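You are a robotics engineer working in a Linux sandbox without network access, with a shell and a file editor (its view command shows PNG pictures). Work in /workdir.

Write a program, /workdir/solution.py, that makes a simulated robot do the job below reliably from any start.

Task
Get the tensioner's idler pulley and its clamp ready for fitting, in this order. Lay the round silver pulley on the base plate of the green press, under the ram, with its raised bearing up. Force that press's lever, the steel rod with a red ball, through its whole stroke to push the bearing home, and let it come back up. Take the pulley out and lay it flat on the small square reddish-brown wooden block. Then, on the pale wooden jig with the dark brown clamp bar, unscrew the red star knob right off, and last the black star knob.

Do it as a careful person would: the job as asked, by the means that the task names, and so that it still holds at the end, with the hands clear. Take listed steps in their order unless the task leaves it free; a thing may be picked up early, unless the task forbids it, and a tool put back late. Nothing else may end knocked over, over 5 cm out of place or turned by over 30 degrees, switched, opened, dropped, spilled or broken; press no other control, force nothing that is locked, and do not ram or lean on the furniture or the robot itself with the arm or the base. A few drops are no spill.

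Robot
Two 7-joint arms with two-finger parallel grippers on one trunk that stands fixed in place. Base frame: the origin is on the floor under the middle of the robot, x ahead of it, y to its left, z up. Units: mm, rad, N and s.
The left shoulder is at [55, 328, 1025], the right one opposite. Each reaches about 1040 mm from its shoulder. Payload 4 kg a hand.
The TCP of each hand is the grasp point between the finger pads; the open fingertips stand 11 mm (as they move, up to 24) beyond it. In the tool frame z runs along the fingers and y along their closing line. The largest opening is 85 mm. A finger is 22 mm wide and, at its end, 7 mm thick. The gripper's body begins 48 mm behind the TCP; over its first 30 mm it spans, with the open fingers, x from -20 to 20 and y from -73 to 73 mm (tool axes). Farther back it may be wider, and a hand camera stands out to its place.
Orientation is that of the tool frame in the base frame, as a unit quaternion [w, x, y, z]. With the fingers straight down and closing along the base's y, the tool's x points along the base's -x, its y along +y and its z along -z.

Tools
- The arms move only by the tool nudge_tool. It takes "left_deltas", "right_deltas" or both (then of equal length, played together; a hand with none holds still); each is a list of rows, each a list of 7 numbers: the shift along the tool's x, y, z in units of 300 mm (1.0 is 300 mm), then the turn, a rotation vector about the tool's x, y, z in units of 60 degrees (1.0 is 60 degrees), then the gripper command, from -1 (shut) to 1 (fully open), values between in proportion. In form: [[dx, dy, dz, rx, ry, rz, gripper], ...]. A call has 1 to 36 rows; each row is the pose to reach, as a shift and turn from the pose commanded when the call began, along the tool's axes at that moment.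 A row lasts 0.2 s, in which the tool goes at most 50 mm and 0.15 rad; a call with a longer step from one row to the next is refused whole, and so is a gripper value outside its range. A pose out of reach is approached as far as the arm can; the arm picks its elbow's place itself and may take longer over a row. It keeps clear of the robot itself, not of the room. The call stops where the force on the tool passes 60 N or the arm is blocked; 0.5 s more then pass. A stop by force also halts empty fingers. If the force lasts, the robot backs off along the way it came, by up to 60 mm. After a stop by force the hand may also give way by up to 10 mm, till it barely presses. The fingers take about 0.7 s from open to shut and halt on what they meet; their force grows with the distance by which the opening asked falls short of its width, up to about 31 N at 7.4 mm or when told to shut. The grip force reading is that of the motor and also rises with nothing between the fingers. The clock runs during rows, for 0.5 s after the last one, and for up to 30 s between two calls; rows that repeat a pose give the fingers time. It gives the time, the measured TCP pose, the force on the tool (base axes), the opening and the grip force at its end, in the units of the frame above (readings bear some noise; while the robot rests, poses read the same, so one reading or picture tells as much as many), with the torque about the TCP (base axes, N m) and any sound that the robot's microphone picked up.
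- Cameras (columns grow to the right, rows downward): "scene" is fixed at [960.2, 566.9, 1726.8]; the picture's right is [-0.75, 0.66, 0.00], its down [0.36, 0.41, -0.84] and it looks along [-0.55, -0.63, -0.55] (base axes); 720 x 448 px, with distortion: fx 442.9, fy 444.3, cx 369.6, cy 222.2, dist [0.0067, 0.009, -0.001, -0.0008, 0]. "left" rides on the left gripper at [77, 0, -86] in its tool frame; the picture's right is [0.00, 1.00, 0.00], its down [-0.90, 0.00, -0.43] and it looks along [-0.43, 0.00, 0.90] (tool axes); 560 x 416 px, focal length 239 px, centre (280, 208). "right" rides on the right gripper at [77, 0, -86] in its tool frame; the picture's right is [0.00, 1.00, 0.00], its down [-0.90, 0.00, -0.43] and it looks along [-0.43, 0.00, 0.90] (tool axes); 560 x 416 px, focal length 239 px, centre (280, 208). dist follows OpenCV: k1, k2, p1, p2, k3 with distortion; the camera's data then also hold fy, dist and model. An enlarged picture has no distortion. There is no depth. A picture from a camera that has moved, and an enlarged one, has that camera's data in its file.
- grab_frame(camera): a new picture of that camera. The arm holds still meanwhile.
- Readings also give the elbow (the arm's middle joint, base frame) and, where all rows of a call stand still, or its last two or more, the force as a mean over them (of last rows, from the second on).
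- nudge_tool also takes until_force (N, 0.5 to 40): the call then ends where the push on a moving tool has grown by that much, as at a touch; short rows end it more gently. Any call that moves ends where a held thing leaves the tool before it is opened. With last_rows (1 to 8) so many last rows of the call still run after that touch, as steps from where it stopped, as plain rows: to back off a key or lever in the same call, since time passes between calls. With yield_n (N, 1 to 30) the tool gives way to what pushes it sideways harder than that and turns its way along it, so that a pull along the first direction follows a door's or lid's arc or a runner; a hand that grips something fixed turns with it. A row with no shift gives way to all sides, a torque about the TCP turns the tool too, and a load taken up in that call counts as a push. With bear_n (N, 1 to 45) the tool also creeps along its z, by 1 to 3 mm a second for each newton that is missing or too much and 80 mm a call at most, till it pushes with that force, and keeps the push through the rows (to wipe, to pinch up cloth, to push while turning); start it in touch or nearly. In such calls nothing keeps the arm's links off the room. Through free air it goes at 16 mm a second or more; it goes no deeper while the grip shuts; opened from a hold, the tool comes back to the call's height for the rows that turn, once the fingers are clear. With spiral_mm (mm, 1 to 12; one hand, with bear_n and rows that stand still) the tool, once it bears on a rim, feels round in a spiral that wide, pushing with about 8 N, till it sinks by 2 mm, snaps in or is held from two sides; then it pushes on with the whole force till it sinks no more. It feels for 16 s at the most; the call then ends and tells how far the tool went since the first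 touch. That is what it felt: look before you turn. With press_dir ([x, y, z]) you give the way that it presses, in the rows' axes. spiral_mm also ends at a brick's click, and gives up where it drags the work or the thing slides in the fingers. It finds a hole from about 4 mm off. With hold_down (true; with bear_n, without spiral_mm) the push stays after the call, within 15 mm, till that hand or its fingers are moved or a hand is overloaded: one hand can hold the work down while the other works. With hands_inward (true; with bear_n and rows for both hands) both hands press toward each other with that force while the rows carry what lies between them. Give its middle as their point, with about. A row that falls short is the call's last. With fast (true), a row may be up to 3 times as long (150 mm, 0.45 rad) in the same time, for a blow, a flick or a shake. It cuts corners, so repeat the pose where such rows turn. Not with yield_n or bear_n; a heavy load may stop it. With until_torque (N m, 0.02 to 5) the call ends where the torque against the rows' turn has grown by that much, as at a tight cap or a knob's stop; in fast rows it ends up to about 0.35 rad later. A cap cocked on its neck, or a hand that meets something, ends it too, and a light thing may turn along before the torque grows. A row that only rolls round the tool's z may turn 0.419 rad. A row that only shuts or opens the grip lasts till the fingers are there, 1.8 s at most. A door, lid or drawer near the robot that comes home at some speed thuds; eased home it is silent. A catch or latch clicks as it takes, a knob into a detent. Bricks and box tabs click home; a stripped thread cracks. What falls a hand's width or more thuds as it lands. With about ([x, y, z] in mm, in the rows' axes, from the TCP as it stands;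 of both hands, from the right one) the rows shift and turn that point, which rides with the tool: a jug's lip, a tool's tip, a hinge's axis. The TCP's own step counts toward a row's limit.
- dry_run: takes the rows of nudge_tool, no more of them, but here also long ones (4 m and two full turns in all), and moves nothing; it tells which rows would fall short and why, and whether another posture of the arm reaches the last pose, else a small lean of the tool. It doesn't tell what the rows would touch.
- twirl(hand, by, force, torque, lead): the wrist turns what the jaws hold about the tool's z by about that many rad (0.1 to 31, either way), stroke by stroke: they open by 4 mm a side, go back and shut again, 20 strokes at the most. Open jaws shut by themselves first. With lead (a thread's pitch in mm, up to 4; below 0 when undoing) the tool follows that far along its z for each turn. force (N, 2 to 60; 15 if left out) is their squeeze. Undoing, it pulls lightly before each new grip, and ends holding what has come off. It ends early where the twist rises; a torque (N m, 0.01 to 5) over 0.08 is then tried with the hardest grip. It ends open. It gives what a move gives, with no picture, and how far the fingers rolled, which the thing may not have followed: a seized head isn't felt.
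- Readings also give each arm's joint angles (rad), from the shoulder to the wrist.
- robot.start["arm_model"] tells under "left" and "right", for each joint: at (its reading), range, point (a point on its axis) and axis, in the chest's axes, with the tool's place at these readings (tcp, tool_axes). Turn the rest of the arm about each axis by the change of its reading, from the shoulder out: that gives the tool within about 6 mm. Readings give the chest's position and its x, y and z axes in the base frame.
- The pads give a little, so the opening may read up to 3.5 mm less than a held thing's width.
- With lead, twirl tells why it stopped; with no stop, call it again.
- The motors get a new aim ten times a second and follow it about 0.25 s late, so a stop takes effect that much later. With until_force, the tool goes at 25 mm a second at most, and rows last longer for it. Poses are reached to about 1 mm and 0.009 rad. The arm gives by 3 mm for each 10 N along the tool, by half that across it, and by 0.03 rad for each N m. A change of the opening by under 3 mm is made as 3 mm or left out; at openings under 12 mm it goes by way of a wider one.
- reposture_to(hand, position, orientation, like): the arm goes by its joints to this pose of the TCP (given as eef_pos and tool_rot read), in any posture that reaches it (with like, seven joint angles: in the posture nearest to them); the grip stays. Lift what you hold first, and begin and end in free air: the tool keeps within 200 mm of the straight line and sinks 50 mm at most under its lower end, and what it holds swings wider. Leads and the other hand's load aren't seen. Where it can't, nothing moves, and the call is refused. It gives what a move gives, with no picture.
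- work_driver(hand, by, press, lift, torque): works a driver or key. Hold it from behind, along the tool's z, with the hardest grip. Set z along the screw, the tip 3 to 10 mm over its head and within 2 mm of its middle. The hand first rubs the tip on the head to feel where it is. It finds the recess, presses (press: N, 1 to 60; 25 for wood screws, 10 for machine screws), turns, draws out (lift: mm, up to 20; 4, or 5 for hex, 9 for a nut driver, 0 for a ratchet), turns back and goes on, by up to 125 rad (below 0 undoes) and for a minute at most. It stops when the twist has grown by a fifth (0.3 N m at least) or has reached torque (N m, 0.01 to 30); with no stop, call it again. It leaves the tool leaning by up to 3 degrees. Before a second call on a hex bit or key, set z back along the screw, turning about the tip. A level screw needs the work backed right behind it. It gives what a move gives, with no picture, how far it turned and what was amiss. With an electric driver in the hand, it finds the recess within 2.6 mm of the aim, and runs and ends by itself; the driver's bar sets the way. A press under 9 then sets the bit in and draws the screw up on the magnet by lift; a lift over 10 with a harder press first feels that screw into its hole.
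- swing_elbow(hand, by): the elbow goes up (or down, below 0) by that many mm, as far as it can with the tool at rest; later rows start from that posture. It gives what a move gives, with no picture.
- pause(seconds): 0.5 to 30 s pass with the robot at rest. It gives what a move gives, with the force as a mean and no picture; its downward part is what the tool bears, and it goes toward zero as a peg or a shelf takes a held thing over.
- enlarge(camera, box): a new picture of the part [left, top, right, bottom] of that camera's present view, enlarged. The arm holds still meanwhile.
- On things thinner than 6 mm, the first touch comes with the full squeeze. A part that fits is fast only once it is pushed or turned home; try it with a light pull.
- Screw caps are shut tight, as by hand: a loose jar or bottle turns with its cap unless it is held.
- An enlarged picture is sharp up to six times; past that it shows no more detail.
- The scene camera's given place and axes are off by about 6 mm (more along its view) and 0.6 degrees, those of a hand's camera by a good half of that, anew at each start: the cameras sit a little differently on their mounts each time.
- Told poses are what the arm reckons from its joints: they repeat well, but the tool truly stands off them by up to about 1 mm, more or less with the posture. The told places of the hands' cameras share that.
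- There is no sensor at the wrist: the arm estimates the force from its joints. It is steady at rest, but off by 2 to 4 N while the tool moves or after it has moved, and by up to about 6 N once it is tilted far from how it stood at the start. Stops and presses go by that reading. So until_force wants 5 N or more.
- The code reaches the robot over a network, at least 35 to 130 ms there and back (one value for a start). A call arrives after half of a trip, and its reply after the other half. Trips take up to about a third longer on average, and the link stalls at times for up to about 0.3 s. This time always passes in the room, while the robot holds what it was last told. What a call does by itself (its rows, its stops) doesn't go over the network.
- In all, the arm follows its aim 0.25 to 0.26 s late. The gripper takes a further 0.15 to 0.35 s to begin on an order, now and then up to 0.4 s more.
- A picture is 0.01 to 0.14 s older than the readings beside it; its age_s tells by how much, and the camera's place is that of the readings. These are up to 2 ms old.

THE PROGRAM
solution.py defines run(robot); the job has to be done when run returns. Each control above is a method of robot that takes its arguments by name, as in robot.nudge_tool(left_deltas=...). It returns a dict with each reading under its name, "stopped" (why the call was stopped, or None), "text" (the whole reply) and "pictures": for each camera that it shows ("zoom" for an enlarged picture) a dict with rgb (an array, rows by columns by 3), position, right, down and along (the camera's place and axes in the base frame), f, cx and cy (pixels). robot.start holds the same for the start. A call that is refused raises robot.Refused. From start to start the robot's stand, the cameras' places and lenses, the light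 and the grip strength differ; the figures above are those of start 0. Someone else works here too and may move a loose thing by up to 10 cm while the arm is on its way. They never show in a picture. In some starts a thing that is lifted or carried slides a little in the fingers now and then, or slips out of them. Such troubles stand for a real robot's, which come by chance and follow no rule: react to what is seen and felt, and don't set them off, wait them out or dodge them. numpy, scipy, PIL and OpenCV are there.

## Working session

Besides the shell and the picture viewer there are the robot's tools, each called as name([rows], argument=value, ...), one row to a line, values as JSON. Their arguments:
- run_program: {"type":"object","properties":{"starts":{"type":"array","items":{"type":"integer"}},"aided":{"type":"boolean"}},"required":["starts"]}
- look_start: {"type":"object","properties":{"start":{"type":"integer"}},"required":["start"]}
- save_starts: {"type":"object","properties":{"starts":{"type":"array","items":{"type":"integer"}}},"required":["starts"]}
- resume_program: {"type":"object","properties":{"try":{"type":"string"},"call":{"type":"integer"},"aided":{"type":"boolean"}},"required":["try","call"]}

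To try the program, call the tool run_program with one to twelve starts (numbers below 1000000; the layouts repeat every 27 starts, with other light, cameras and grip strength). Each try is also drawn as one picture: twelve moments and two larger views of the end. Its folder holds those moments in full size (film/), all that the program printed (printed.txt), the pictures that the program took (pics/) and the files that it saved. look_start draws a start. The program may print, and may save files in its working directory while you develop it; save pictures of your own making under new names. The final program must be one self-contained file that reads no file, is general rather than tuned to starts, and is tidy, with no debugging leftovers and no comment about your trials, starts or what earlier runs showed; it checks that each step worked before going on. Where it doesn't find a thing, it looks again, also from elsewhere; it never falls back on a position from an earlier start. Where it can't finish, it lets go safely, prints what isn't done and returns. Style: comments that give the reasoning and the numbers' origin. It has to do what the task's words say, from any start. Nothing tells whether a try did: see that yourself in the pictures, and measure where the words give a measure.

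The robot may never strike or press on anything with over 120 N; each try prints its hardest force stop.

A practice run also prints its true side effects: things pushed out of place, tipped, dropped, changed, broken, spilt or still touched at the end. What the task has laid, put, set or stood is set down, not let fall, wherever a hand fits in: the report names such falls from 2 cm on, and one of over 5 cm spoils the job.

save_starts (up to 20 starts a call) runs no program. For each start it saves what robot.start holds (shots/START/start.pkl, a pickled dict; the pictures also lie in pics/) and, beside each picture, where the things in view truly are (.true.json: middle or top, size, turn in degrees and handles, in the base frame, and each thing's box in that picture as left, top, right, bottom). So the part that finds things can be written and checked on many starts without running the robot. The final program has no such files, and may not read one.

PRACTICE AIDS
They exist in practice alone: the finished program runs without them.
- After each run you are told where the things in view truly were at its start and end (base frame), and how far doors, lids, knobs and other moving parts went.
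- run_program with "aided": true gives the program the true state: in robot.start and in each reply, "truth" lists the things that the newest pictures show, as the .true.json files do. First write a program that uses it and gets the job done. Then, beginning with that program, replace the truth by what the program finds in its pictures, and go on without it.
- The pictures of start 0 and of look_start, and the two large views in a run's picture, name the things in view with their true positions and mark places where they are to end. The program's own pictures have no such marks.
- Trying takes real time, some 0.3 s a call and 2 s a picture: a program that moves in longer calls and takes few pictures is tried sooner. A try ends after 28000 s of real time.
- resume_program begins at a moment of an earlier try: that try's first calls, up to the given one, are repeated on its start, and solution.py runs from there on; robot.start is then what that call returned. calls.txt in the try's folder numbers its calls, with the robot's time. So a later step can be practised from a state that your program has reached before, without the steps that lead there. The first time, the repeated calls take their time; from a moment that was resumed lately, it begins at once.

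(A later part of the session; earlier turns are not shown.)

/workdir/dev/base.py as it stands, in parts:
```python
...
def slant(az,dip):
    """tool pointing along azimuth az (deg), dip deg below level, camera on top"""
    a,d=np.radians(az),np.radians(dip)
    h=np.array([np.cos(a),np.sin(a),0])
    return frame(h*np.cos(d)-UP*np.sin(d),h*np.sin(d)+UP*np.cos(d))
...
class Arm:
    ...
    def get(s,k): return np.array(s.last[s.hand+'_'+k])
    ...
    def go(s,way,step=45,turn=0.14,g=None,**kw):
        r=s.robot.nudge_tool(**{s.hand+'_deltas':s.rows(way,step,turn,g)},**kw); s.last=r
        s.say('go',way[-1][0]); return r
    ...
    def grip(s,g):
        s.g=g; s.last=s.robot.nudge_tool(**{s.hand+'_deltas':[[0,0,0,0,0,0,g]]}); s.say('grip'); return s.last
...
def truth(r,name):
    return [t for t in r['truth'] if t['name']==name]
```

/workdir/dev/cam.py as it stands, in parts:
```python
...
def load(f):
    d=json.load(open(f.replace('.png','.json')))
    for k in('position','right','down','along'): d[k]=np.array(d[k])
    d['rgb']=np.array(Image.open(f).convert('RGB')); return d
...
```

```bash
cd /workdir; cat dev/cam.py dev/mont.py; cat dev/e2.py dev/e3.py dev/e4.py dev/e7.py; cat shots/2/pics/000_scene.true.json | head -c 3500
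```

```text
import json, numpy as np, cv2
from PIL import Image
np.set_printoptions(precision=1, suppress=True, linewidth=200)
def load(f):
    d=json.load(open(f.replace('.png','.json')))
    for k in('position','right','down','along'): d[k]=np.array(d[k])
    d['rgb']=np.array(Image.open(f).convert('RGB')); return d
def ray(c,u,v): return c['along']+c['right']*(u-c['cx'])/c['f']+c['down']*(v-c['cy'])/c.get('fy',c['f'])
def hit(c,u,v,ax,val):
    r=ray(c,u,v); return c['position']+r*(val-c['position'][ax])/r[ax]
def proj(c,P):
    d=np.asarray(P,float)-c['position']; z=d@c['along']
    return np.stack([c['cx']+c['f']*(d@c['right'])/z,c['cy']+c.get('fy',c['f'])*(d@c['down'])/z],-1)
import sys
from PIL import Image
out=sys.argv[1]; cols=int(sys.argv[2]); sc=float(sys.argv[3]); fs=sys.argv[4:]
ims=[Image.open(f).convert('RGB') for f in fs]
w=int(max(i.width for i in ims)*sc); h=int(max(i.height for i in ims)*sc)
M=Image.new('RGB',(w*cols,h*((len(ims)+cols-1)//cols)))
for k,i in enumerate(ims): M.paste(i.resize((int(i.width*sc),int(i.height*sc)),Image.LANCZOS),((k%cols)*w,(k//cols)*h))
M.save(out)
def zoom_at(robot,cam,P,half):
    c=robot.grab_frame(camera=cam)['pictures'][cam]
    d=np.array(P)-c['position']; z=d@c['along']; u=c['cx']+c['f']*(d@c['right'])/z; v=c['cy']+c['f']*(d@c['down'])/z
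    H,W=c['rgb'].shape[:2]; hv=half*H/W
    u=np.clip(u,half,W-half); v=np.clip(v,hv,H-hv)
    return robot.enlarge(camera=cam,box=[int(u-half),int(v-hv),int(u+half),int(v+hv)])
def tr(r,*names):
    for n in names:
        for t in truth(r,n): print('   TRUE',n,t.get('centre',t.get('top')),t.get('tilt'),t.get('yaw'),t.get('now'))
def run(robot):
    st=robot.start
    L=Arm(robot,'left'); Rr=Arm(robot,'right')
    K=Kin(st['arm_model']['left'],np.array(st['chest position']))
    A=np.array(truth(st,'arbor press anvil')[0]['top']); P=np.array(truth(st,'idler pulley')[0]['centre'])
    p=np.array([520,300,1120.]); R=slant(-90,45)
    q=K.ik(p,R,[0,0.6,0,1.6,0,0.5,1.57]); print(q)
    L.repost(p,R,q)
    zoom_at(robot,'scene',L.p-60*L.R[:,2],100)
    R=slant(-90,40)
    G=np.array([P[0],P[1],916.])
    L.go([(G+[0,150,150],R)]); tr(robot.grab_frame(camera='left'),'idler pulley')
    L.go([(G+[0,60,40],R)]); robot.grab_frame(camera='left')
    L.go([(G+[0,25,10],R)],step=20); robot.grab_frame(camera='left')
    L.go([(G,R)],step=10); tr(robot.grab_frame(camera='left'),'idler pulley')
    zoom_at(robot,'scene',G+[0,30,40],100)
    L.grip(-1); tr(robot.grab_frame(camera='left'),'idler pulley')
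    L.go([(G+[0,0,50],R)],step=20); tr(robot.grab_frame(camera='left'),'idler pulley')
    S=A+[0,44,16]
    L.go([(S+[-90,20,10],R),(S+[0,20,10],R),(S+[0,0,10],R)],step=25); tr(robot.grab_frame(camera='left'),'idler pulley')
    zoom_at(robot,'scene',S+[0,30,40],100)
    L.go([(S+[0,0,-5],R)],step=3,until_force=6); tr(robot.grab_frame(camera='left'),'idler pulley')
    L.grip(1)
    R=slant(-90,20)
    L.go([(S+[0,0,1],R)],turn=0.08); tr(robot.grab_frame(camera='left'),'idler pulley')
    L.grip(-1)
    L.go([(S+[0,0,6],R),(A+[0,0,22],R)],step=10); tr(robot.grab_frame(camera='left'),'idler pulley')
    L.go([(A+[0,0,12],R)],step=3,until_force=6); tr(robot.grab_frame(camera='left'),'idler pulley')
    zoom_at(robot,'scene',A+[0,30,40],100)
    L.grip(1)
    L.go([(L.p+[0,80,10],R)],step=20); tr(robot.grab_frame(camera='left'),'idler pulley')
    L.go([(L.p+[0,200,60],R)]); tr(robot.grab_frame(camera='left'),'idler pulley')
def tr(r,*names):
    for n in names:
        for t in truth(r,n): print('   TRUE',n,t.get('centre',t.get('top')),t.get('tilt'),t.get('yaw'),t.get('now'))
def run(robot):
    st=robot.start
    print(st.keys())
    L=Arm(robot,'left'); Rr=Arm(robot,'right')
    A=np.array([730,-60,940.])
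    def pose(th,R0=slant(0,0)):
        a=np.radians(th-17.5); piv=A+[-50,-35,145]
        return piv+239*np.array([0,np.sin(a),np.cos(a)]), rotv([-a,0,0])@R0
    L.go([([600,380,1120],slant(-90,40))])
    Rr.repost([500,-300,1250],slant(0,10),[0,0.1,0,2.0,0,-0.5,1.57])
    robot.grab_frame(camera='right')
    p,R=pose(0)
    Rr.go([(p+[-100,0,0],R)]); robot.grab_frame(camera='right')
    Rr.go([(p,R)],step=30); robot.grab_frame(camera='right')
    Rr.grip(-1); robot.grab_frame(camera='right')
    cmd=Rr.p,Rr.R
    def arc(t0,t1,n):
        p0,R0=pose(t0); rows=[]
        for t in np.linspace(t0,t1,n+1)[1:].tolist()+[t1,t1]:
            p,R=pose(t); rows.append([*map(float,R0.T@(p-p0)/300),*map(float,logR(R0.T@R)/(np.pi/3)),-1])
        Rr.last=robot.nudge_tool(right_deltas=rows); Rr.say('arc %g'%t1,pose(t1)[0])
        r=robot.grab_frame(camera='scene'); print('      ',[(t['name'][-7:],t.get('now')) for t in r['truth'] if t['name'] in('arbor press lever','pulley bearing')],[l for l in Rr.last['text'].split('\n') if 'sound' in l or 'hear' in l])
        return Rr.last['stopped']
    t=0
    for t1 in [30,60,80,85,90,95,100,105,110,113,115,116,117,118,119]:
        if arc(t,t1,int(np.ceil((t1-t)/3))): break
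        t=t1
        if np.linalg.norm(Rr.get('wrist_force'))>52: break
    arc(t,100,6); arc(100,50,10); arc(50,1,10)
    Rr.grip(1)
    Rr.go([(Rr.p+[-100,0,0],Rr.R)])
    robot.grab_frame(camera='scene')
def tr(r,*names):
    for n in names:
        for t in truth(r,n): print('   TRUE',n,t.get('centre',t.get('top')),t.get('tilt'),t.get('yaw'),t.get('now'))
def txt(r): print('   TXT',[l for l in r['text'].split('\n') if not l.startswith(('right_','left_','chest','time'))])
def run(robot):
    st=robot.start
    L=Arm(robot,'left'); Rr=Arm(robot,'right')
    A=np.array([730,-60,940.]); B=np.array([590,60,925.])
    Rr.go([([450,-330,1250],slant(0,30))],step=30)
    R=slant(-90,20)
    L.go([(A+[0,130,30],R)],step=35); robot.grab_frame(camera='left')
    L.go([(A+[0,50,18],R)],step=25); robot.grab_frame(camera='left')
    L.go([(A+[0,0,17],R)],step=10); robot.grab_frame(camera='left')
    L.grip(-1)
    L.go([(A+[0,0,24],R),(A+[0,130,26],R)],step=20); robot.grab_frame(camera='left')
    L.go([(B+[0,0,40],R)],step=20); robot.grab_frame(camera='left')
    L.go([(B+[0,0,10],R)],step=4,until_force=6); tr(robot.grab_frame(camera='left'),'idler pulley')
    L.grip(1)
    L.go([(L.p+[0,20,15],R),(L.p+[0,80,80],R)],step=20); tr(robot.grab_frame(camera='left'),'idler pulley')
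    R=slant(-90,90)
    Kn=np.array([420,116,954.])
    L.go([(Kn+[0,100,150],slant(-90,60)),(Kn+[0,45,100],R)],step=30); robot.grab_frame(camera='left')
    L.go([(Kn+[0,0,40],R)],step=30,g=0.4); robot.grab_frame(camera='left')
    L.go([(Kn+[0,0,0],R)],step=15); robot.grab_frame(camera='left')
    for i in range(3):
        L.last=robot.twirl(hand='left',by=-12.5,force=20,lead=-1.25); L.say('twirl'); txt(L.last)
        r=robot.grab_frame(camera='left'); tr(r,'star knob','clamping jig')
        if L.get('grip_force')>5: break
def tr(r,*names):
    for n in names:
        for t in truth(r,n): print('   TRUE',n,t.get('centre',t.get('top')),t.get('tilt'),t.get('yaw'),t.get('now'))
def txt(r): print('   TXT',[l for l in r['text'].split('\n') if not l.startswith(('right_','left_','chest','time'))])
def zoom_at(robot,cam,P,half):
    c=robot.grab_frame(camera=cam)['pictures'][cam]
    d=np.array(P)-c['position']; z=d@c['along']; u=c['cx']+c['f']*(d@c['right'])/z; v=c['cy']+c['f']*(d@c['down'])/z
    H,W=c['rgb'].shape[:2]; hv=half*H/W
    u=np.clip(u,half,W-half); v=np.clip(v,hv,H-hv)
    return robot.enlarge(camera=cam,box=[int(u-half),int(v-hv),int(u+half),int(v+hv)])

def say(s,what,p=None):
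    r=s.last
    print(s.hand,what,'t=%.1f'%r['time_s'],'p',s.p,'F',s.get('wrist_force'),'gap',s.get('finger_gap'),'q',s.get('joint angles')[[0,1,2,6]],(r['stopped'] or '')[:50])
Arm.say=say
def tr(r,*names): print('   TRUE',[(t['centre'],t['yaw'],t['tilt']) for n in names for t in truth(r,n)])

def unscrew(robot,T,H,Kn,sgn):
    cam=H.hand
    def roll(a,g):
        n=int(np.ceil(abs(a)/0.41))
        T.last=robot.nudge_tool(**{T.hand+'_deltas':[[0,0,0,0,0,-a*(i+1)/n/(np.pi/3),g] for i in range(n)]}); T.g=g; T.say('roll %.1f'%a)
    # wind back
    q7=T.get('joint angles')[6]
    roll(-2.6-sgn*q7,0.3)
    Rs=T.R
    z=Kn[2]
    for i in range(9):
        T.go([(np.array([Kn[0],Kn[1],z]),Rs)],g=0.3)
        T.grip(-1)
        roll(5.2,-1)
        z+=5.2/6.283*1.25
        p0=T.p
        T.go([(p0+[0,0,9],T.R)],step=3,until_force=6)
        r=robot.grab_frame(camera=cam); tr(r,'star knob','clamping jig')
        if T.last['stopped'] is None and i>=6: break
        T.go([(p0,T.R)])
        T.grip(0.3)
        roll(-5.2,0.3)
def put(robot,T,S):
    R=T.R
    T.go([(T.p+[0,0,25],R),(np.array([S[0],S[1],T.p[2]+25]),R),(np.array([S[0],S[1],940]),R)],step=25)
    T.go([(np.array([S[0],S[1],915]),R)],step=4,until_force=6)
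    T.grip(0.4)
    T.go([(T.p+[0,0,120],R)],step=25)
    tr(robot.grab_frame(camera=T.hand),'star knob','clamping jig')
def run(robot):
    st=robot.start
    L=Arm(robot,'left'); Rr=Arm(robot,'right'); L.g=-1
    unscrew(robot,Rr,L,np.array([420,116,953.]),1)
    put(robot,Rr,[335,130])
    L.last=Rr.last; L.grip(1)
    L.go([(L.p+[0,30,10],L.R),(L.p+[0,60,150],L.R)],step=25)
    Rr.last=L.last
    R=slant(90,40); C=np.array([420,90,917.])
    Rr.repost(C+[0,-60,130],slant(90,50),[0.5,0.5,0,1.9,0,0.8,1.57])
    Rr.go([(C+[0,-35,30],R)],step=25,g=1); tr(robot.grab_frame(camera='right'),'clamping jig')
    Rr.go([(C+[0,-25,5],R),(C,R)],step=10)
    Rr.grip(-1)
    zoom_at(robot,'scene',C+[0,-50,60],130)
{"time_s": 0.0, "things": [{"name": "idler pulley", "centre": [570.0, -25.0, 911.0], "size": [80.0, 80.0, 22.0], "yaw": 0.0, "tilt": 0, "foot_top_z": [900.0, 922.0], "box": [308, 328, 345, 362]}, {"name": "arbor press anvil", "top": [730.0, -10.0, 940.0], "size": [100.0, 100.0], "yaw": 180.0}, {"name": "arbor press lever", "centre": [680.0, -79.0, 1191.0], "handles": [[680.0, -117.0, 1313.0]], "moves": "turns", "axis": [-1.0, 0.0, 0.0], "pivot": [680.0, -45.0, 1085.0], "now": -0.0, "shut_open": [0.0, 115.0], "box": [235, 186, 284, 310]}, {"name": "cherry foot block", "centre": [590.0, 110.0, 912.0], "size": [70.0, 70.0, 25.0], "yaw": 0.0, "tilt": 0, "foot_top_z": [900.0, 925.0], "box": [330, 365, 375, 409]}, {"name": "clamping jig", "centre": [420.0, 210.0, 920.0], "size": [160.0, 80.0, 40.0], "yaw": 90.0, "tilt": 0, "foot_top_z": [900.0, 940.0], "box": [403, 351, 481, 416]}, {"name": "vise handle", "centre": [390.0, -256.0, 950.0], "handles": [[450.0, -256.0, 950.0]], "moves": "turns", "axis": [0.0, 1.0, 0.0], "pivot": [390.0, -256.0, 950.0], "now": 0.0, "shut_open": [0.0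, 4080.0], "box": [307, 248, 361, 274]}, {"name": "star knob", "centre": [420.0, 256.0, 941.0], "size": [36.0, 37.0, 26.0], "yaw": 90.0, "tilt": 0, "foot_top_z": [928.0, 954.0], "box": [448, 371, 466, 389]}, {"name": "steel flat bar", "centre": [350.0, 410.0, 904.0], "size": [120.0, 40.0, 8.0], "yaw": 0.0, "tilt": 0, "foot_top_z": [900.0, 908.0], "box": [511, 404, 564, 453]}, {"name": "vise jaw", "centre": [390.0, -161.0, 963.0], "moves": "slides", "axis": [0.0, 1.0, 0.0], "now": 0.0, "shut_open": [0.0, 68.0], "box": [324, 236, 400, 319]}, {"name": "jig clamp bar", "centre": [420.0, 210.0, 923.0], "size": [120.0, 30.0, 10.0], "yaw": 90.0, "tilt": 0, "foot_top_z": [918.0, 928.0], "box": [417, 357, 466, 398]}, {"name": "star knob", "centre": [420.0, 166.0, 941.0], "size": [36.0, 37.0, 26.0], "yaw": 90.0, "tilt": 0, "foot_top_z": [928.0, 954.0], "box": [419, 346, 436, 362]}, {"name": "mill file", "centre": [450.0, 490.0, 911.0], "size": [260.0, 26.0, 22.0], "yaw": 0.0, "tilt": 0, "foot_top_z": [900.0, 922.0], "box": [569, 444, 591, 454]}, {"name": "pulley bearing", "centre": [570.0, -25.0, 926.0], "moves": "slides", "axis": [0.0, 0.0, -1.0], "now": 0.0, "shut_open": [0.0, 10.0], "box": [319, 334, 333, 347]}]}
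```

```bash
cd /workdir; python dev/mont.py pics/m0.png 2 1.0 shots/2/pics/000_scene.png shots/1/pics/000_scene.png shots/24/pics/000_scene.png shots/26/pics/000_scene.png; python dev/mont.py pics/m1.png 2 1.0 shots/2/pics/000_left.png shots/2/pics/000_right.png shots/1/pics/000_left.png shots/1/pics/000_right.png; ls runs/004_start0/pics runs/006_start0/pics | head -120
```

```text
runs/004_start0/pics:
000_left.json
000_left.png
000_right.json
000_right.png
000_scene.json
000_scene.png
003_scene.json
003_scene.png
004_zoom.json
004_zoom.png
006_left.json
006_left.png
008_left.json
008_left.png
010_left.json
010_left.png
013_left.json
013_left.png
014_scene.json
014_scene.png
015_zoom.json
015_zoom.png
017_left.json
017_left.png
019_left.json
019_left.png
022_left.json
022_left.png
023_scene.json
023_scene.png
024_zoom.json
024_zoom.png
026_left.json
026_left.png
029_left.json
029_left.png
033_left.json
033_left.png
035_left.json
035_left.png
036_scene.json
036_scene.png
037_zoom.json
037_zoom.png
040_left.json
040_left.png
042_left.json
042_left.png

runs/006_start0/pics:
102_scene.json
102_scene.png
106_left.json
106_left.png
108_left.json
108_left.png
110_left.json
110_left.png
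114_left.json
114_left.png
116_left.json
116_left.png
119_left.json
119_left.png
122_left.json
122_left.png
125_left.json
125_left.png
127_left.json
127_left.png
129_left.json
129_left.png
132_left.json
132_left.png
135_left.json
135_left.png
138_left.json
138_left.png
```

View /workdir/pics/m0.png

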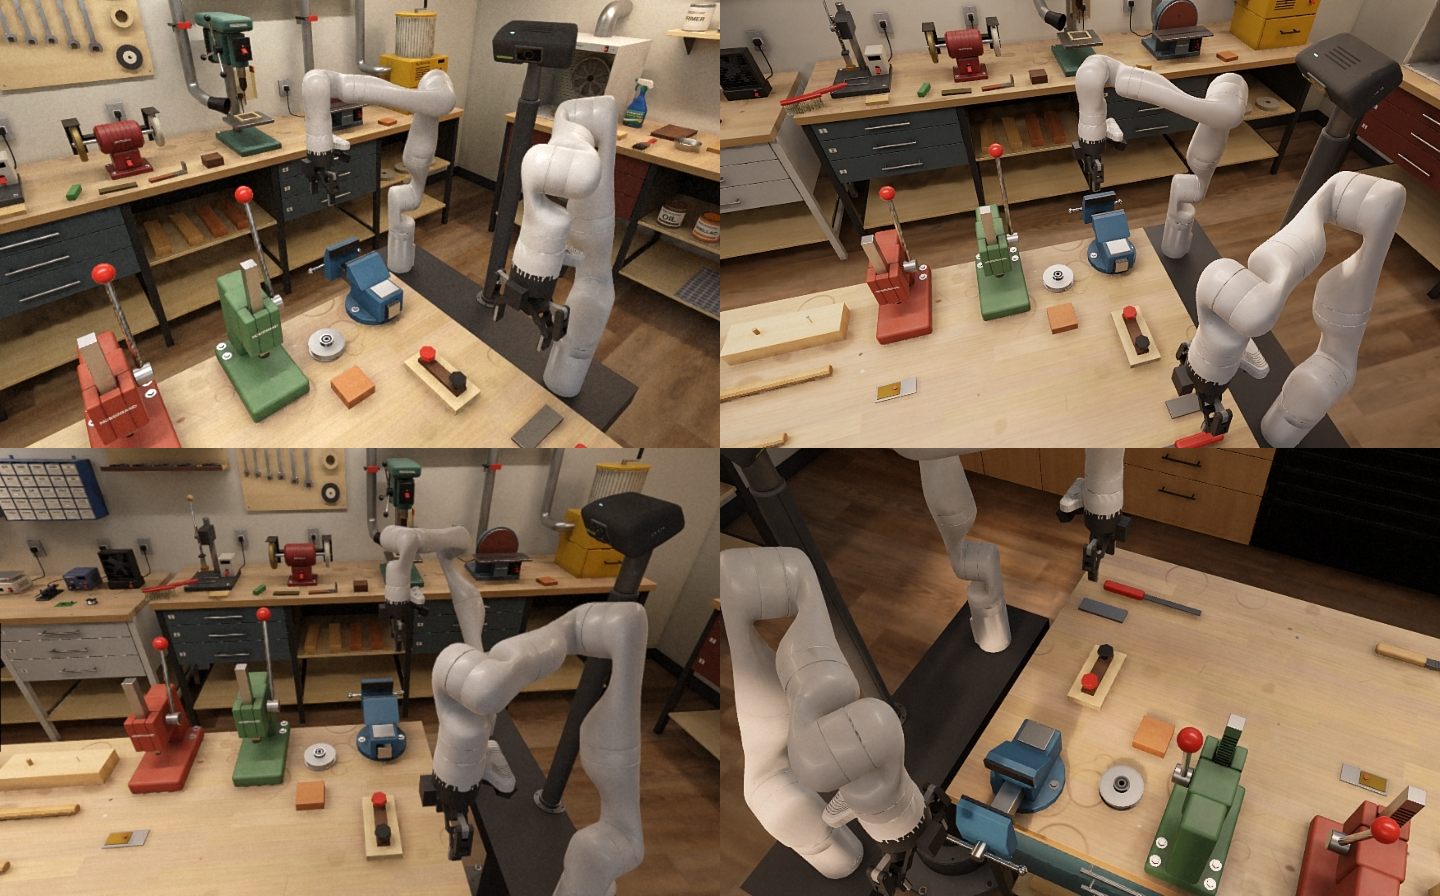

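View /workdir/pics/m1.png

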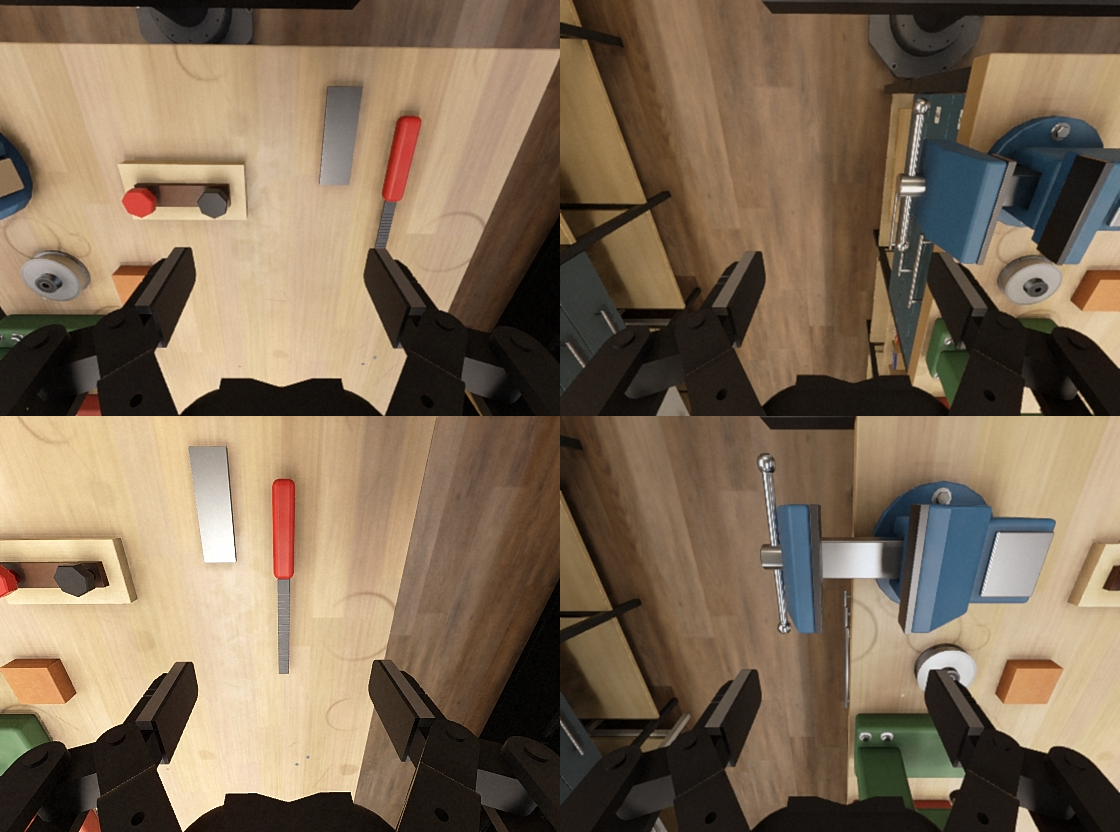

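```bash
cd /workdir; for r in 006 008 009; do echo == $r; grep -E "twirl|roll|TRUE" runs/${r}_start0/printed.txt | cut -c1-220 | tail -14; done; python - <<'E'
import json,glob
for s in range(40):
    o=[]
    for c in('left','right','scene'):
        d=json.load(open(f'shots/{s}/pics/000_{c}.json'))
        o.append((round(d['f'],1),d.get('fy'),d['cx'],d['cy'],d.get('dist')) if c!='scene' else (round(d['f']),d.get('model')))
    if s<12 or any(x[-1] for x in o[:2]): print(s,o)
E
```

```text
== 006
   TXT ['stops so far: 1', 'fingers rolled: -12.497', 'strokes: 5']
   TRUE star knob [420.0, 114.0, 941.0] 0 86.0 None
   TRUE star knob [427.0, 204.0, 941.0] 0 86.0 None
   TRUE clamping jig [423.0, 158.0, 920.0] 0 86.0 None
left twirl t=269.2 p [418.3 115.  960.4] err None F [-0.8 -1.   1.2] T [ 0.17 -0.18  0.01] gap 54.4 0.0 q [ 1.21  0.45  0.93  1.75 -0.37  1.14 -1.59] el [ 134.1  157.8 1401.8] None
   TXT ['stops so far: 1', 'fingers rolled: -12.497', 'strokes: 6']
   TRUE star knob [417.0, 110.0, 941.0] 0 82.0 None
   TRUE star knob [430.0, 199.0, 941.0] 0 82.0 None
   TRUE clamping jig [424.0, 154.0, 920.0] 0 82.0 None
left twirl t=334.9 p [417.2 115.5 966.8] err None F [-0.4  0.  -0.7] T [-0.17 -0.13  0.01] gap 54.4 0.1 q [ 1.44  0.87  1.68  1.75 -0.85  1.52 -3.01] el [ 116.8    9.9 1291.9] None
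   TXT ['stops so far: 1', 'fingers rolled: -11.345', 'strokes: 5']
   TRUE star knob [416.0, 115.0, 941.0] 0 10.0 None
   TRUE star knob [505.0, 131.0, 941.0] 0 10.0 None
   TRUE clamping jig [460.0, 123.0, 920.0] 0 10.0 None
== 008
   TXT ['stops so far: 1', 'fingers rolled: -12.497', 'strokes: 5']
   TRUE star knob [426.0, 121.0, 945.0] 0 84.0 None
   TRUE star knob [443.0, 209.0, 941.0] 0 79.0 None
   TRUE clamping jig [434.0, 164.0, 920.0] 0 79.0 None
right twirl t=362.3 p [424.9 119.  979.3] err None F [-1.2 -0.1 -1.1] T [ 0.03 -0.15 -0.16] gap 54.0 0.1 q [ 0.55  0.81 -0.79  1.05  0.55  1.47  2.66] el [ 321.  -177.1 1316.9] None
   TXT ['stops so far: 1', 'fingers rolled: -12.497', 'strokes: 5']
   TRUE star knob [425.0, 119.0, 947.0] 0 79.0 None
   TRUE star knob [442.0, 208.0, 941.0] 0 79.0 None
   TRUE clamping jig [433.0, 163.0, 920.0] 0 79.0 None
right twirl t=399.4 p [424.  119.6 987. ] err None F [-0.1 -2.6 -2.2] T [ 0.36 -0.16 -0.18] gap 36.3 30.8 q [ 0.54  0.82 -0.84  1.04  0.58  1.49  2.82] el [ 325.  -180.  1316.1] it has come off its thread and is still he
   TXT ['stops so far: 1', 'fingers rolled: -6.458', 'strokes: 3', 'stopped: it has come off its thread and is still held']
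   TRUE star knob [425.0, 120.0, 954.0] 1 89.0 None
   TRUE star knob [442.0, 208.0, 941.0] 0 79.0 None
   TRUE clamping jig [433.0, 163.0, 920.0] 0 79.0 None
== 009
right twirl t=213.5 p [419.5 113.4 958.7] F [-1.8 -0.8  1.4] gap 53.5 q [0.9  0.69 0.03 0.05] 
   TRUE [([421.0, 113.0, 943.0], -63.0, 0), ([421.0, 205.0, 941.0], 90.0, 0), ([421.0, 159.0, 920.0], 90.0, 0)]
right twirl t=240.8 p [419.9 114.4 960.4] F [ 1.6 -0.9  0.1] gap 53.5 q [ 0.67  0.73 -0.46  1.68] 
   TRUE [([420.0, 113.0, 944.0], -136.0, 0), ([421.0, 204.0, 941.0], 90.0, 0), ([421.0, 158.0, 920.0], 90.0, 0)]
right twirl t=279.4 p [420.9 113.  963.8] F [-0.1 -1.  -2. ] gap 52.5 q [ 0.78  0.7  -0.22  0.49] 
   TRUE [([420.0, 113.0, 945.0], 150.0, 0), ([420.0, 204.0, 941.0], 90.0, 0), ([420.0, 158.0, 920.0], 90.0, 0)]
right twirl t=307.7 p [420.1 111.3 966.6] F [ 0.1 -1.9  0.2] gap 52.7 q [ 0.56  0.76 -0.67  2.15] 
   TRUE [([421.0, 113.0, 946.0], 76.0, 0), ([420.0, 203.0, 941.0], 90.0, 0), ([420.0, 157.0, 920.0], 90.0, 0)]
right twirl t=345.4 p [418.9 111.4 969.3] F [-2.4 -2.1 -1.5] gap 54.0 q [ 0.68  0.7  -0.4   0.98] 
   TRUE [([421.0, 112.0, 947.0], 2.0, 0), ([420.0, 202.0, 941.0], 90.0, 0), ([420.0, 157.0, 920.0], 90.0, 0)]
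right twirl t=372.9 p [418.8 110.9 970.8] F [-0.3 -2.1  2.3] gap 54.0 q [ 0.52  0.8  -0.82  2.63] 
   TRUE [([421.0, 111.0, 948.0], -72.0, 0), ([420.0, 202.0, 941.0], 90.0, 0), ([420.0, 156.0, 920.0], 90.0, 0)]
right twirl t=393.0 p [421.1 111.7 976.6] F [ 0.9 -0.6 -0.8] gap 36.3 q [ 0.5   0.81 -0.87  2.79] it has come off its thread and is still held
   TRUE [([420.0, 113.0, 954.0], 118.0, 1), ([420.0, 202.0, 941.0], 90.0, 0), ([420.0, 157.0, 920.0], 90.0, 0)]
0 [(239.0, None, 280.0, 208.0, None), (239.0, None, 280.0, 208.0, None), (443, 'radial')]
1 [(239.0, None, 280.0, 208.0, None), (239.0, None, 280.0, 208.0, None), (424, 'radial')]
2 [(239.0, None, 280.0, 208.0, None), (239.0, None, 280.0, 208.0, None), (420, 'radial')]
3 [(239.0, None, 280.0, 208.0, None), (239.0, None, 280.0, 208.0, None), (607, 'radial')]
4 [(239.0, None, 280.0, 208.0, None), (239.0, None, 280.0, 208.0, None), (607, 'radial')]
5 [(239.0, None, 280.0, 208.0, None), (239.0, None, 280.0, 208.0, None), (464, 'radial')]
6 [(239.0, None, 280.0, 208.0, None), (239.0, None, 280.0, 208.0, None), (533, 'radial')]
7 [(239.0, None, 280.0, 208.0, None), (239.0, None, 280.0, 208.0, None), (607, 'radial')]
8 [(239.0, None, 280.0, 208.0, None), (239.0, None, 280.0, 208.0, None), (547, 'radial')]
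9 [(239.0, None, 280.0, 208.0, None), (239.0, None, 280.0, 208.0, None), (607, 'radial')]
10 [(239.0, None, 280.0, 208.0, None), (239.0, None, 280.0, 208.0, None), (607, 'radial')]
11 [(239.0, None, 280.0, 208.0, None), (239.0, None, 280.0, 208.0, None), (607, 'radial')]
```

```bash
cd /workdir; tail -42 runs/006_start0/calls.txt | cut -c1-150; head -5 runs/008_start0/calls.txt | cut -c1-150; grep -n "" runs/008_start0/calls.txt | sed -n 100,125p | cut -c1-150
```

```text
74 84.5 s nudge_tool
75 84.8 s grab_frame
76 86.5 s nudge_tool
77 86.6 s grab_frame
78 88.9 s nudge_tool
79 88.9 s grab_frame
80 92.0 s nudge_tool
81 92.0 s grab_frame
82 95.1 s nudge_tool
83 95.2 s grab_frame
84 97.5 s nudge_tool
85 98.7 s nudge_tool
86 98.8 s grab_frame
87 102.3 s nudge_tool
88 105.0 s nudge_tool
89 105.1 s grab_frame
90 106.7 s nudge_tool
91 106.8 s grab_frame
92 108.6 s nudge_tool
93 108.7 s grab_frame
94 110.6 s nudge_tool
95 112.8 s nudge_tool
96 113.0 s grab_frame
97 115.3 s nudge_tool
98 115.4 s grab_frame
99 117.6 s nudge_tool
100 117.7 s grab_frame
101 118.9 s nudge_tool
102 120.9 s nudge_tool
103 121.0 s grab_frame
104 123.8 s nudge_tool
105 123.9 s grab_frame
106 125.2 s nudge_tool
107 125.2 s grab_frame
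108 126.5 s nudge_tool
109 126.5 s grab_frame
110 193.1 s twirl
111 193.1 s grab_frame
112 269.2 s twirl
113 269.3 s grab_frame
114 334.9 s twirl
115 335.0 s grab_frame
1 14.0 s reposture_to
2 14.1 s grab_frame
3 14.2 s enlarge
4 16.0 s nudge_tool
5 16.1 s grab_frame
100:100 117.7 s grab_frame
101:101 118.9 s nudge_tool
102:102 120.9 s nudge_tool
103:103 128.3 s reposture_to
104:104 131.1 s nudge_tool
105:105 135.6 s nudge_tool
106:106 136.4 s nudge_tool
107:107 138.4 s nudge_tool
108:108 140.8 s nudge_tool
109:109 140.9 s grab_frame
110:110 142.3 s nudge_tool
111:111 142.4 s grab_frame
112:112 142.5 s grab_frame
113:113 142.6 s enlarge
114:114 214.0 s twirl
115:115 214.1 s grab_frame
116:116 288.6 s twirl
117:117 288.7 s grab_frame
118:118 362.3 s twirl
119:119 362.4 s grab_frame
120:120 399.4 s twirl
121:121 399.6 s grab_frame
122:122 399.6 s grab_frame
123:123 399.8 s enlarge
```

```bash
cd /workdir; cat > dev/e8.py <<'E'
def tr(r,*names): print('   TRUE',[(t['centre'],t['yaw'],t['tilt']) for n in names for t in truth(r,n)])
def say(s,what,p=None):
    r=s.last
    print(s.hand,what,'t=%.1f'%r['time_s'],'p',s.p,'F',s.get('wrist_force'),'Tz',s.get('ft_torque')[2],'gap',s.get('finger_gap'),'q',s.get('joint angles')[[0,1,2,6]],(r['stopped'] or '')[:50])
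Arm.say=say
def run(robot):
    T=Arm(robot,'left'); sgn=-1
    Kn=np.array([420.5,116.5,953.])
    def roll(a,g,pre=0,**kw):
        n=int(np.ceil(abs(a)/0.41))
        T.last=robot.nudge_tool(**{T.hand+'_deltas':[[0,0,0,0,0,0,g]]*pre+[[0,0,0,0,0,-a*(i+1)/n/(np.pi/3),g] for i in range(n)]},**kw); T.g=g; T.say('roll %.1f'%a)
    T.go([(Kn+[0,0,60],slant(-90,90))],g=0.3)
    q7=T.get('joint angles')[6]
    roll(-2.6-sgn*q7,0.3)
    Rs=T.R; z=Kn[2]
    for i in range(4):
        T.go([(np.array([Kn[0],Kn[1],z]),Rs)],g=0.3,step=20)
        T.grip(-1)
        if i==0:
            roll(0.1,-1,pre=5,bear_n=20); tr(robot.grab_frame(camera='left'),'star knob','clamping jig')
            roll(0.2,-1,pre=2,bear_n=20); tr(robot.grab_frame(camera='left'),'star knob','clamping jig')
            roll(4.9,-1,pre=2,bear_n=20)
        elif i==1: roll(5.2,-1,pre=3,bear_n=15)
        else: roll(5.2,-1)
        z+=5.2/6.283*1.25
        tr(robot.grab_frame(camera='left'),'star knob','clamping jig')
        T.grip(0.3)
        roll(-5.2,0.3)
        tr(robot.grab_frame(camera='left'),'star knob','clamping jig')
E
cat dev/base.py dev/e8.py > solution.py
```

```text
(no output)
```

resume_program(try="006_start0", call=105, aided=true)

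```text
start 0: the program ran to its end; ended at 194 s after 34 calls; force stops 0; side effects: jig plate was pushed out of place; picture: runs/011_start0/film.png
truly, at the start (base frame, mm): idler pulley middle [570.0, -75.0, 911.0], turned 0.0 degrees; arbor press anvil top [730.0, -60.0, 940.0], turned 180.0 degrees; arbor press lever middle [680.0, -129.0, 1191.0], turned to -0.0 degrees (shut 0.0, open 115.0); cherry foot block middle [590.0, 60.0, 912.0], turned 0.0 degrees; clamping jig middle [420.0, 160.0, 920.0], turned 90.0 degrees; vise handle middle [390.0, -306.0, 950.0], turned to 0.0 degrees (shut 0.0, open 4080.0); vise jaw middle [390.0, -211.0, 963.0], slid to 0.0 (shut 0.0, open 68.0); steel flat bar middle [350.0, 360.0, 904.0], turned 0.0 degrees; star knob middle [420.0, 206.0, 941.0], turned 90.0 degrees; mill file middle [450.0, 440.0, 911.0], turned 0.0 degrees; jig clamp bar middle [420.0, 160.0, 923.0], turned 90.0 degrees; star knob middle [420.0, 116.0, 941.0], turned 90.0 degrees; pulley bearing middle [570.0, -75.0, 926.0], slid to 0.0 (shut 0.0, open 10.0)
truly, at the end (base frame, mm): idler pulley middle [590.0, 58.0, 936.0], turned -1.0 degrees; arbor press anvil top [730.0, -60.0, 940.0], turned 180.0 degrees; arbor press lever middle [680.0, -129.0, 1191.0], turned to -0.0 degrees (shut 0.0, open 115.0); cherry foot block middle [590.0, 60.0, 912.0], turned 0.0 degrees; clamping jig middle [438.0, 164.0, 920.0], turned 150.0 degrees; jig clamp bar middle [438.0, 165.0, 923.0], turned 150.0 degrees; star knob middle [476.0, 141.0, 941.0], turned 150.0 degrees; star knob middle [398.0, 187.0, 941.0], turned 150.0 degrees; pulley bearing middle [590.0, 58.0, 941.0], slid to 10.0 (shut 0.0, open 10.0); steel flat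 bar middle [350.0, 360.0, 904.0], turned 0.0 degrees; vise handle middle [390.0, -306.0, 950.0], turned to 0.0 degrees (shut 0.0, open 4080.0); island bench top left drawer middle [647.0, -22.0, 784.0], slid to 0.0 (shut 0.0, open 370.0); vise jaw middle [390.0, -211.0, 963.0], slid to 0.0 (shut 0.0, open 68.0); mill file middle [450.0, 440.0, 911.0], turned 0.0 degrees; island bench middle left drawer middle [647.0, -25.0, 675.0], slid to 0.0 (shut 0.0, open 370.0); arbor press ram middle [730.0, -60.0, 1117.0], slid to 0.0 (shut 0.0, open 40.0)
truly, parts that move: arbor press lever turns from 0 (shut) to 115 (open) degrees: -0 at the start, -0 to -0 on the way, -0 at the end; vise handle turns from 0 (shut) to 4080 (open) degrees: 0 at the start, 0 to 0 on the way, 0 at the end; vise jaw slides from 0 (shut) to 68 (open) mm: 0 at the start, 0 to 0 on the way, 0 at the end; pulley bearing slides from 0 (shut) to 10 (open) mm: 0 at the start, 0 to 10 on the way, 10 at the end; arbor press ram slides from 0 (shut) to 40 (open) mm: 0 at the start, 0 to 0 on the way, 0 at the end; island bench top left drawer slides from 0 (shut) to 370 (open) mm: 0 at the start, 0 to 0 on the way, 0 at the end; island bench middle left drawer slides from 0 (shut) to 370 (open) mm: 0 at the start, 0 to 0 on the way, 0 at the end
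oll -5.2 t=149.9 p [421.2 116.8 939.7] F [-0.7  0.5 -1.1] Tz 0.16 gap 55.6 q [-0.25  1.03 -1.65  1.9 ] 
   TRUE [([435.0, 124.0, 941.0], -154.0, 0), ([353.0, 86.0, 941.0], -155.0, 0), ([395.0, 105.0, 920.0], -155.0, 0)]
left go t=150.8 p [419.7 117.2 953.2] F [-1.8 -1.4 -0.8] Tz -0.07 gap 55.2 q [-0.25  1.   -1.67  1.9 ] 
left grip t=152.2 p [419.9 117.2 954.2] F [-0.9  0.5  2.5] Tz -0.06 gap 35.3 q [-0.25  1.   -1.67  1.9 ] 
left roll 5.2 t=161.2 p [421.5 114.5 953.5] F [-2.6 -1.3 13. ] Tz -0.32 gap 34.9 q [ 0.34  0.37 -0.27 -2.44] 
   TRUE [([424.0, 102.0, 941.0], 139.0, 0), ([357.0, 162.0, 941.0], 139.0, 0), ([391.0, 131.0, 920.0], 139.0, 0)]
left grip t=162.9 p [421.4 114.8 953.5] F [-0.7 -1.4 -0.3] Tz 0.07 gap 55.2 q [ 0.34  0.37 -0.26 -2.43] 
left roll -5.2 t=168.1 p [420.2 117.1 946.1] F [-1.4 -0.6  1.6] Tz 0.1 gap 55.2 q [-0.26  1.   -1.65  1.91] 
   TRUE [([456.0, 154.0, 941.0], 148.0, 0), ([381.0, 202.0, 941.0], 147.0, 0), ([419.0, 178.0, 920.0], 147.0, 0)]
left go t=169.0 p [420.3 115.9 954.6] F [-0.3 -1.  -2.4] Tz 0.04 gap 55.2 q [-0.25  0.99 -1.65  1.92] 
left grip t=170.4 p [420.  115.9 954.5] F [-0.1 -0.8 -2.5] Tz 0.03 gap 0.0 q [-0.25  0.99 -1.65  1.92] 
left roll 5.2 t=174.8 p [420.7 116.  954.1] F [ 0.1  0.5 -2.1] Tz 0.12 gap 0.0 q [ 1.41  0.91  1.69 -1.42] 
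   TRUE [([457.0, 154.0, 941.0], 148.0, 0), ([381.0, 202.0, 941.0], 147.0, 0), ([419.0, 178.0, 920.0], 147.0, 0)]
left grip t=176.3 p [420.3 116.4 954.4] F [-1.1 -0.9 -0.7] Tz 0.07 gap 55.2 q [ 1.41  0.91  1.69 -1.42] 
left roll -5.2 t=180.8 p [420.2 115.9 954. ] F [-0.1  0.5  1.4] Tz 0.06 gap 55.2 q [-0.25  0.95 -1.6   1.95] 
   TRUE [([475.0, 142.0, 941.0], 150.0, 0), ([397.0, 188.0, 941.0], 149.0, 0), ([437.0, 164.0, 920.0], 149.0, 0)]
left go t=181.7 p [420.4 116.4 956.4] F [-0.4  0.8 -1.4] Tz -0.05 gap 55.2 q [-0.27  0.95 -1.61  1.95] 
left grip t=183.1 p [420.4 116.4 956.5] F [-0.5  0.7 -1.3] Tz -0.05 gap 0.0 q [-0.27  0.95 -1.61  1.95] 
left roll 5.2 t=187.6 p [420.5 116.8 956.7] F [-2.9  0.  -0.4] Tz 0.12 gap 0.0 q [ 1.41  0.9   1.68 -1.43] 
   TRUE [([475.0, 142.0, 941.0], 150.0, 0), ([397.0, 188.0, 941.0], 149.0, 0), ([437.0, 164.0, 920.0], 149.0, 0)]
left grip t=189.1 p [420.5 116.7 956.7] F [-2.4 -0.4 -0.5] Tz 0.14 gap 55.2 q [ 1.4   0.89  1.68 -1.42] 
left roll -5.2 t=193.5 p [420.  116.4 956. ] F [-1.5 -1.3 -0.6] Tz 0.11 gap 55.2 q [-0.27  0.95 -1.61  1.96] 
   TRUE [([476.0, 141.0, 941.0], 150.0, 0), ([398.0, 187.0, 941.0], 150.0, 0), ([438.0, 164.0, 920.0], 150.0, 0)]
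```

```bash
cd /workdir; head -22 runs/011_start0/printed.txt | cut -c1-200
```

```text
left go t=125.5 p [ 419.7  116.1 1012.5] F [-2.5  0.5 -0.2] Tz -0.01 gap 55.2 q [ 0.04  0.38 -0.7   0.79] 
left roll -1.8 t=127.6 p [ 419.6  116.3 1013. ] F [-0.6  1.2 -1.4] Tz -0.05 gap 55.2 q [-0.27  0.7  -1.44  2.18] 
left go t=129.1 p [420.6 116.6 952.2] F [-1.1 -0.7 -0.3] Tz 0.24 gap 55.2 q [-0.24  0.76 -1.36  2.12] 
left grip t=130.8 p [420.8 117.  952.9] F [-1.  -0.7 -1.9] Tz 0.21 gap 36.8 q [-0.25  0.76 -1.36  2.12] 
left roll 0.1 t=132.6 p [421.5 116.9 951.8] F [ 0.5  3.6 17.9] Tz -0.28 gap 36.8 q [-0.24  0.74 -1.34  2.05] 
   TRUE [([421.0, 118.0, 941.0], 90.0, 0), ([421.0, 208.0, 941.0], 90.0, 0), ([421.0, 162.0, 920.0], 90.0, 0)]
left roll 0.2 t=134.0 p [422.3 116.5 950.8] F [ 0.7  4.7 17.1] Tz -0.41 gap 35.7 q [-0.22  0.71 -1.28  1.88] 
   TRUE [([420.0, 117.0, 941.0], 92.0, 0), ([416.0, 207.0, 941.0], 92.0, 0), ([418.0, 161.0, 920.0], 92.0, 0)]
left roll 4.9 t=142.4 p [423.2 115.7 950.8] F [ 0.4 -0.2 19.5] Tz -0.54 gap 35.9 q [ 0.55  0.35  0.02 -2.33] 
   TRUE [([423.0, 119.0, 941.0], 10.0, 0), ([512.0, 134.0, 941.0], 9.0, 0), ([467.0, 126.0, 920.0], 9.0, 0)]
left grip t=144.8 p [422.7 115.7 950.6] F [-0.8 -0.7 -0.7] Tz 0.03 gap 55.6 q [ 0.55  0.35  0.02 -2.33] 
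left roll -5.2 t=149.9 p [421.2 116.8 939.7] F [-0.7  0.5 -1.1] Tz 0.16 gap 55.6 q [-0.25  1.03 -1.65  1.9 ] 
   TRUE [([435.0, 124.0, 941.0], -154.0, 0), ([353.0, 86.0, 941.0], -155.0, 0), ([395.0, 105.0, 920.0], -155.0, 0)]
left go t=150.8 p [419.7 117.2 953.2] F [-1.8 -1.4 -0.8] Tz -0.07 gap 55.2 q [-0.25  1.   -1.67  1.9 ] 
left grip t=152.2 p [419.9 117.2 954.2] F [-0.9  0.5  2.5] Tz -0.06 gap 35.3 q [-0.25  1.   -1.67  1.9 ] 
left roll 5.2 t=161.2 p [421.5 114.5 953.5] F [-2.6 -1.3 13. ] Tz -0.32 gap 34.9 q [ 0.34  0.37 -0.27 -2.44] 
   TRUE [([424.0, 102.0, 941.0], 139.0, 0), ([357.0, 162.0, 941.0], 139.0, 0), ([391.0, 131.0, 920.0], 139.0, 0)]
left grip t=162.9 p [421.4 114.8 953.5] F [-0.7 -1.4 -0.3] Tz 0.07 gap 55.2 q [ 0.34  0.37 -0.26 -2.43] 
left roll -5.2 t=168.1 p [420.2 117.1 946.1] F [-1.4 -0.6  1.6] Tz 0.1 gap 55.2 q [-0.26  1.   -1.65  1.91] 
   TRUE [([456.0, 154.0, 941.0], 148.0, 0), ([381.0, 202.0, 941.0], 147.0, 0), ([419.0, 178.0, 920.0], 147.0, 0)]
left go t=169.0 p [420.3 115.9 954.6] F [-0.3 -1.  -2.4] Tz 0.04 gap 55.2 q [-0.25  0.99 -1.65  1.92] 
left grip t=170.4 p [420.  115.9 954.5] F [-0.1 -0.8 -2.5] Tz 0.03 gap 0.0 q [-0.25  0.99 -1.65  1.92] 
```

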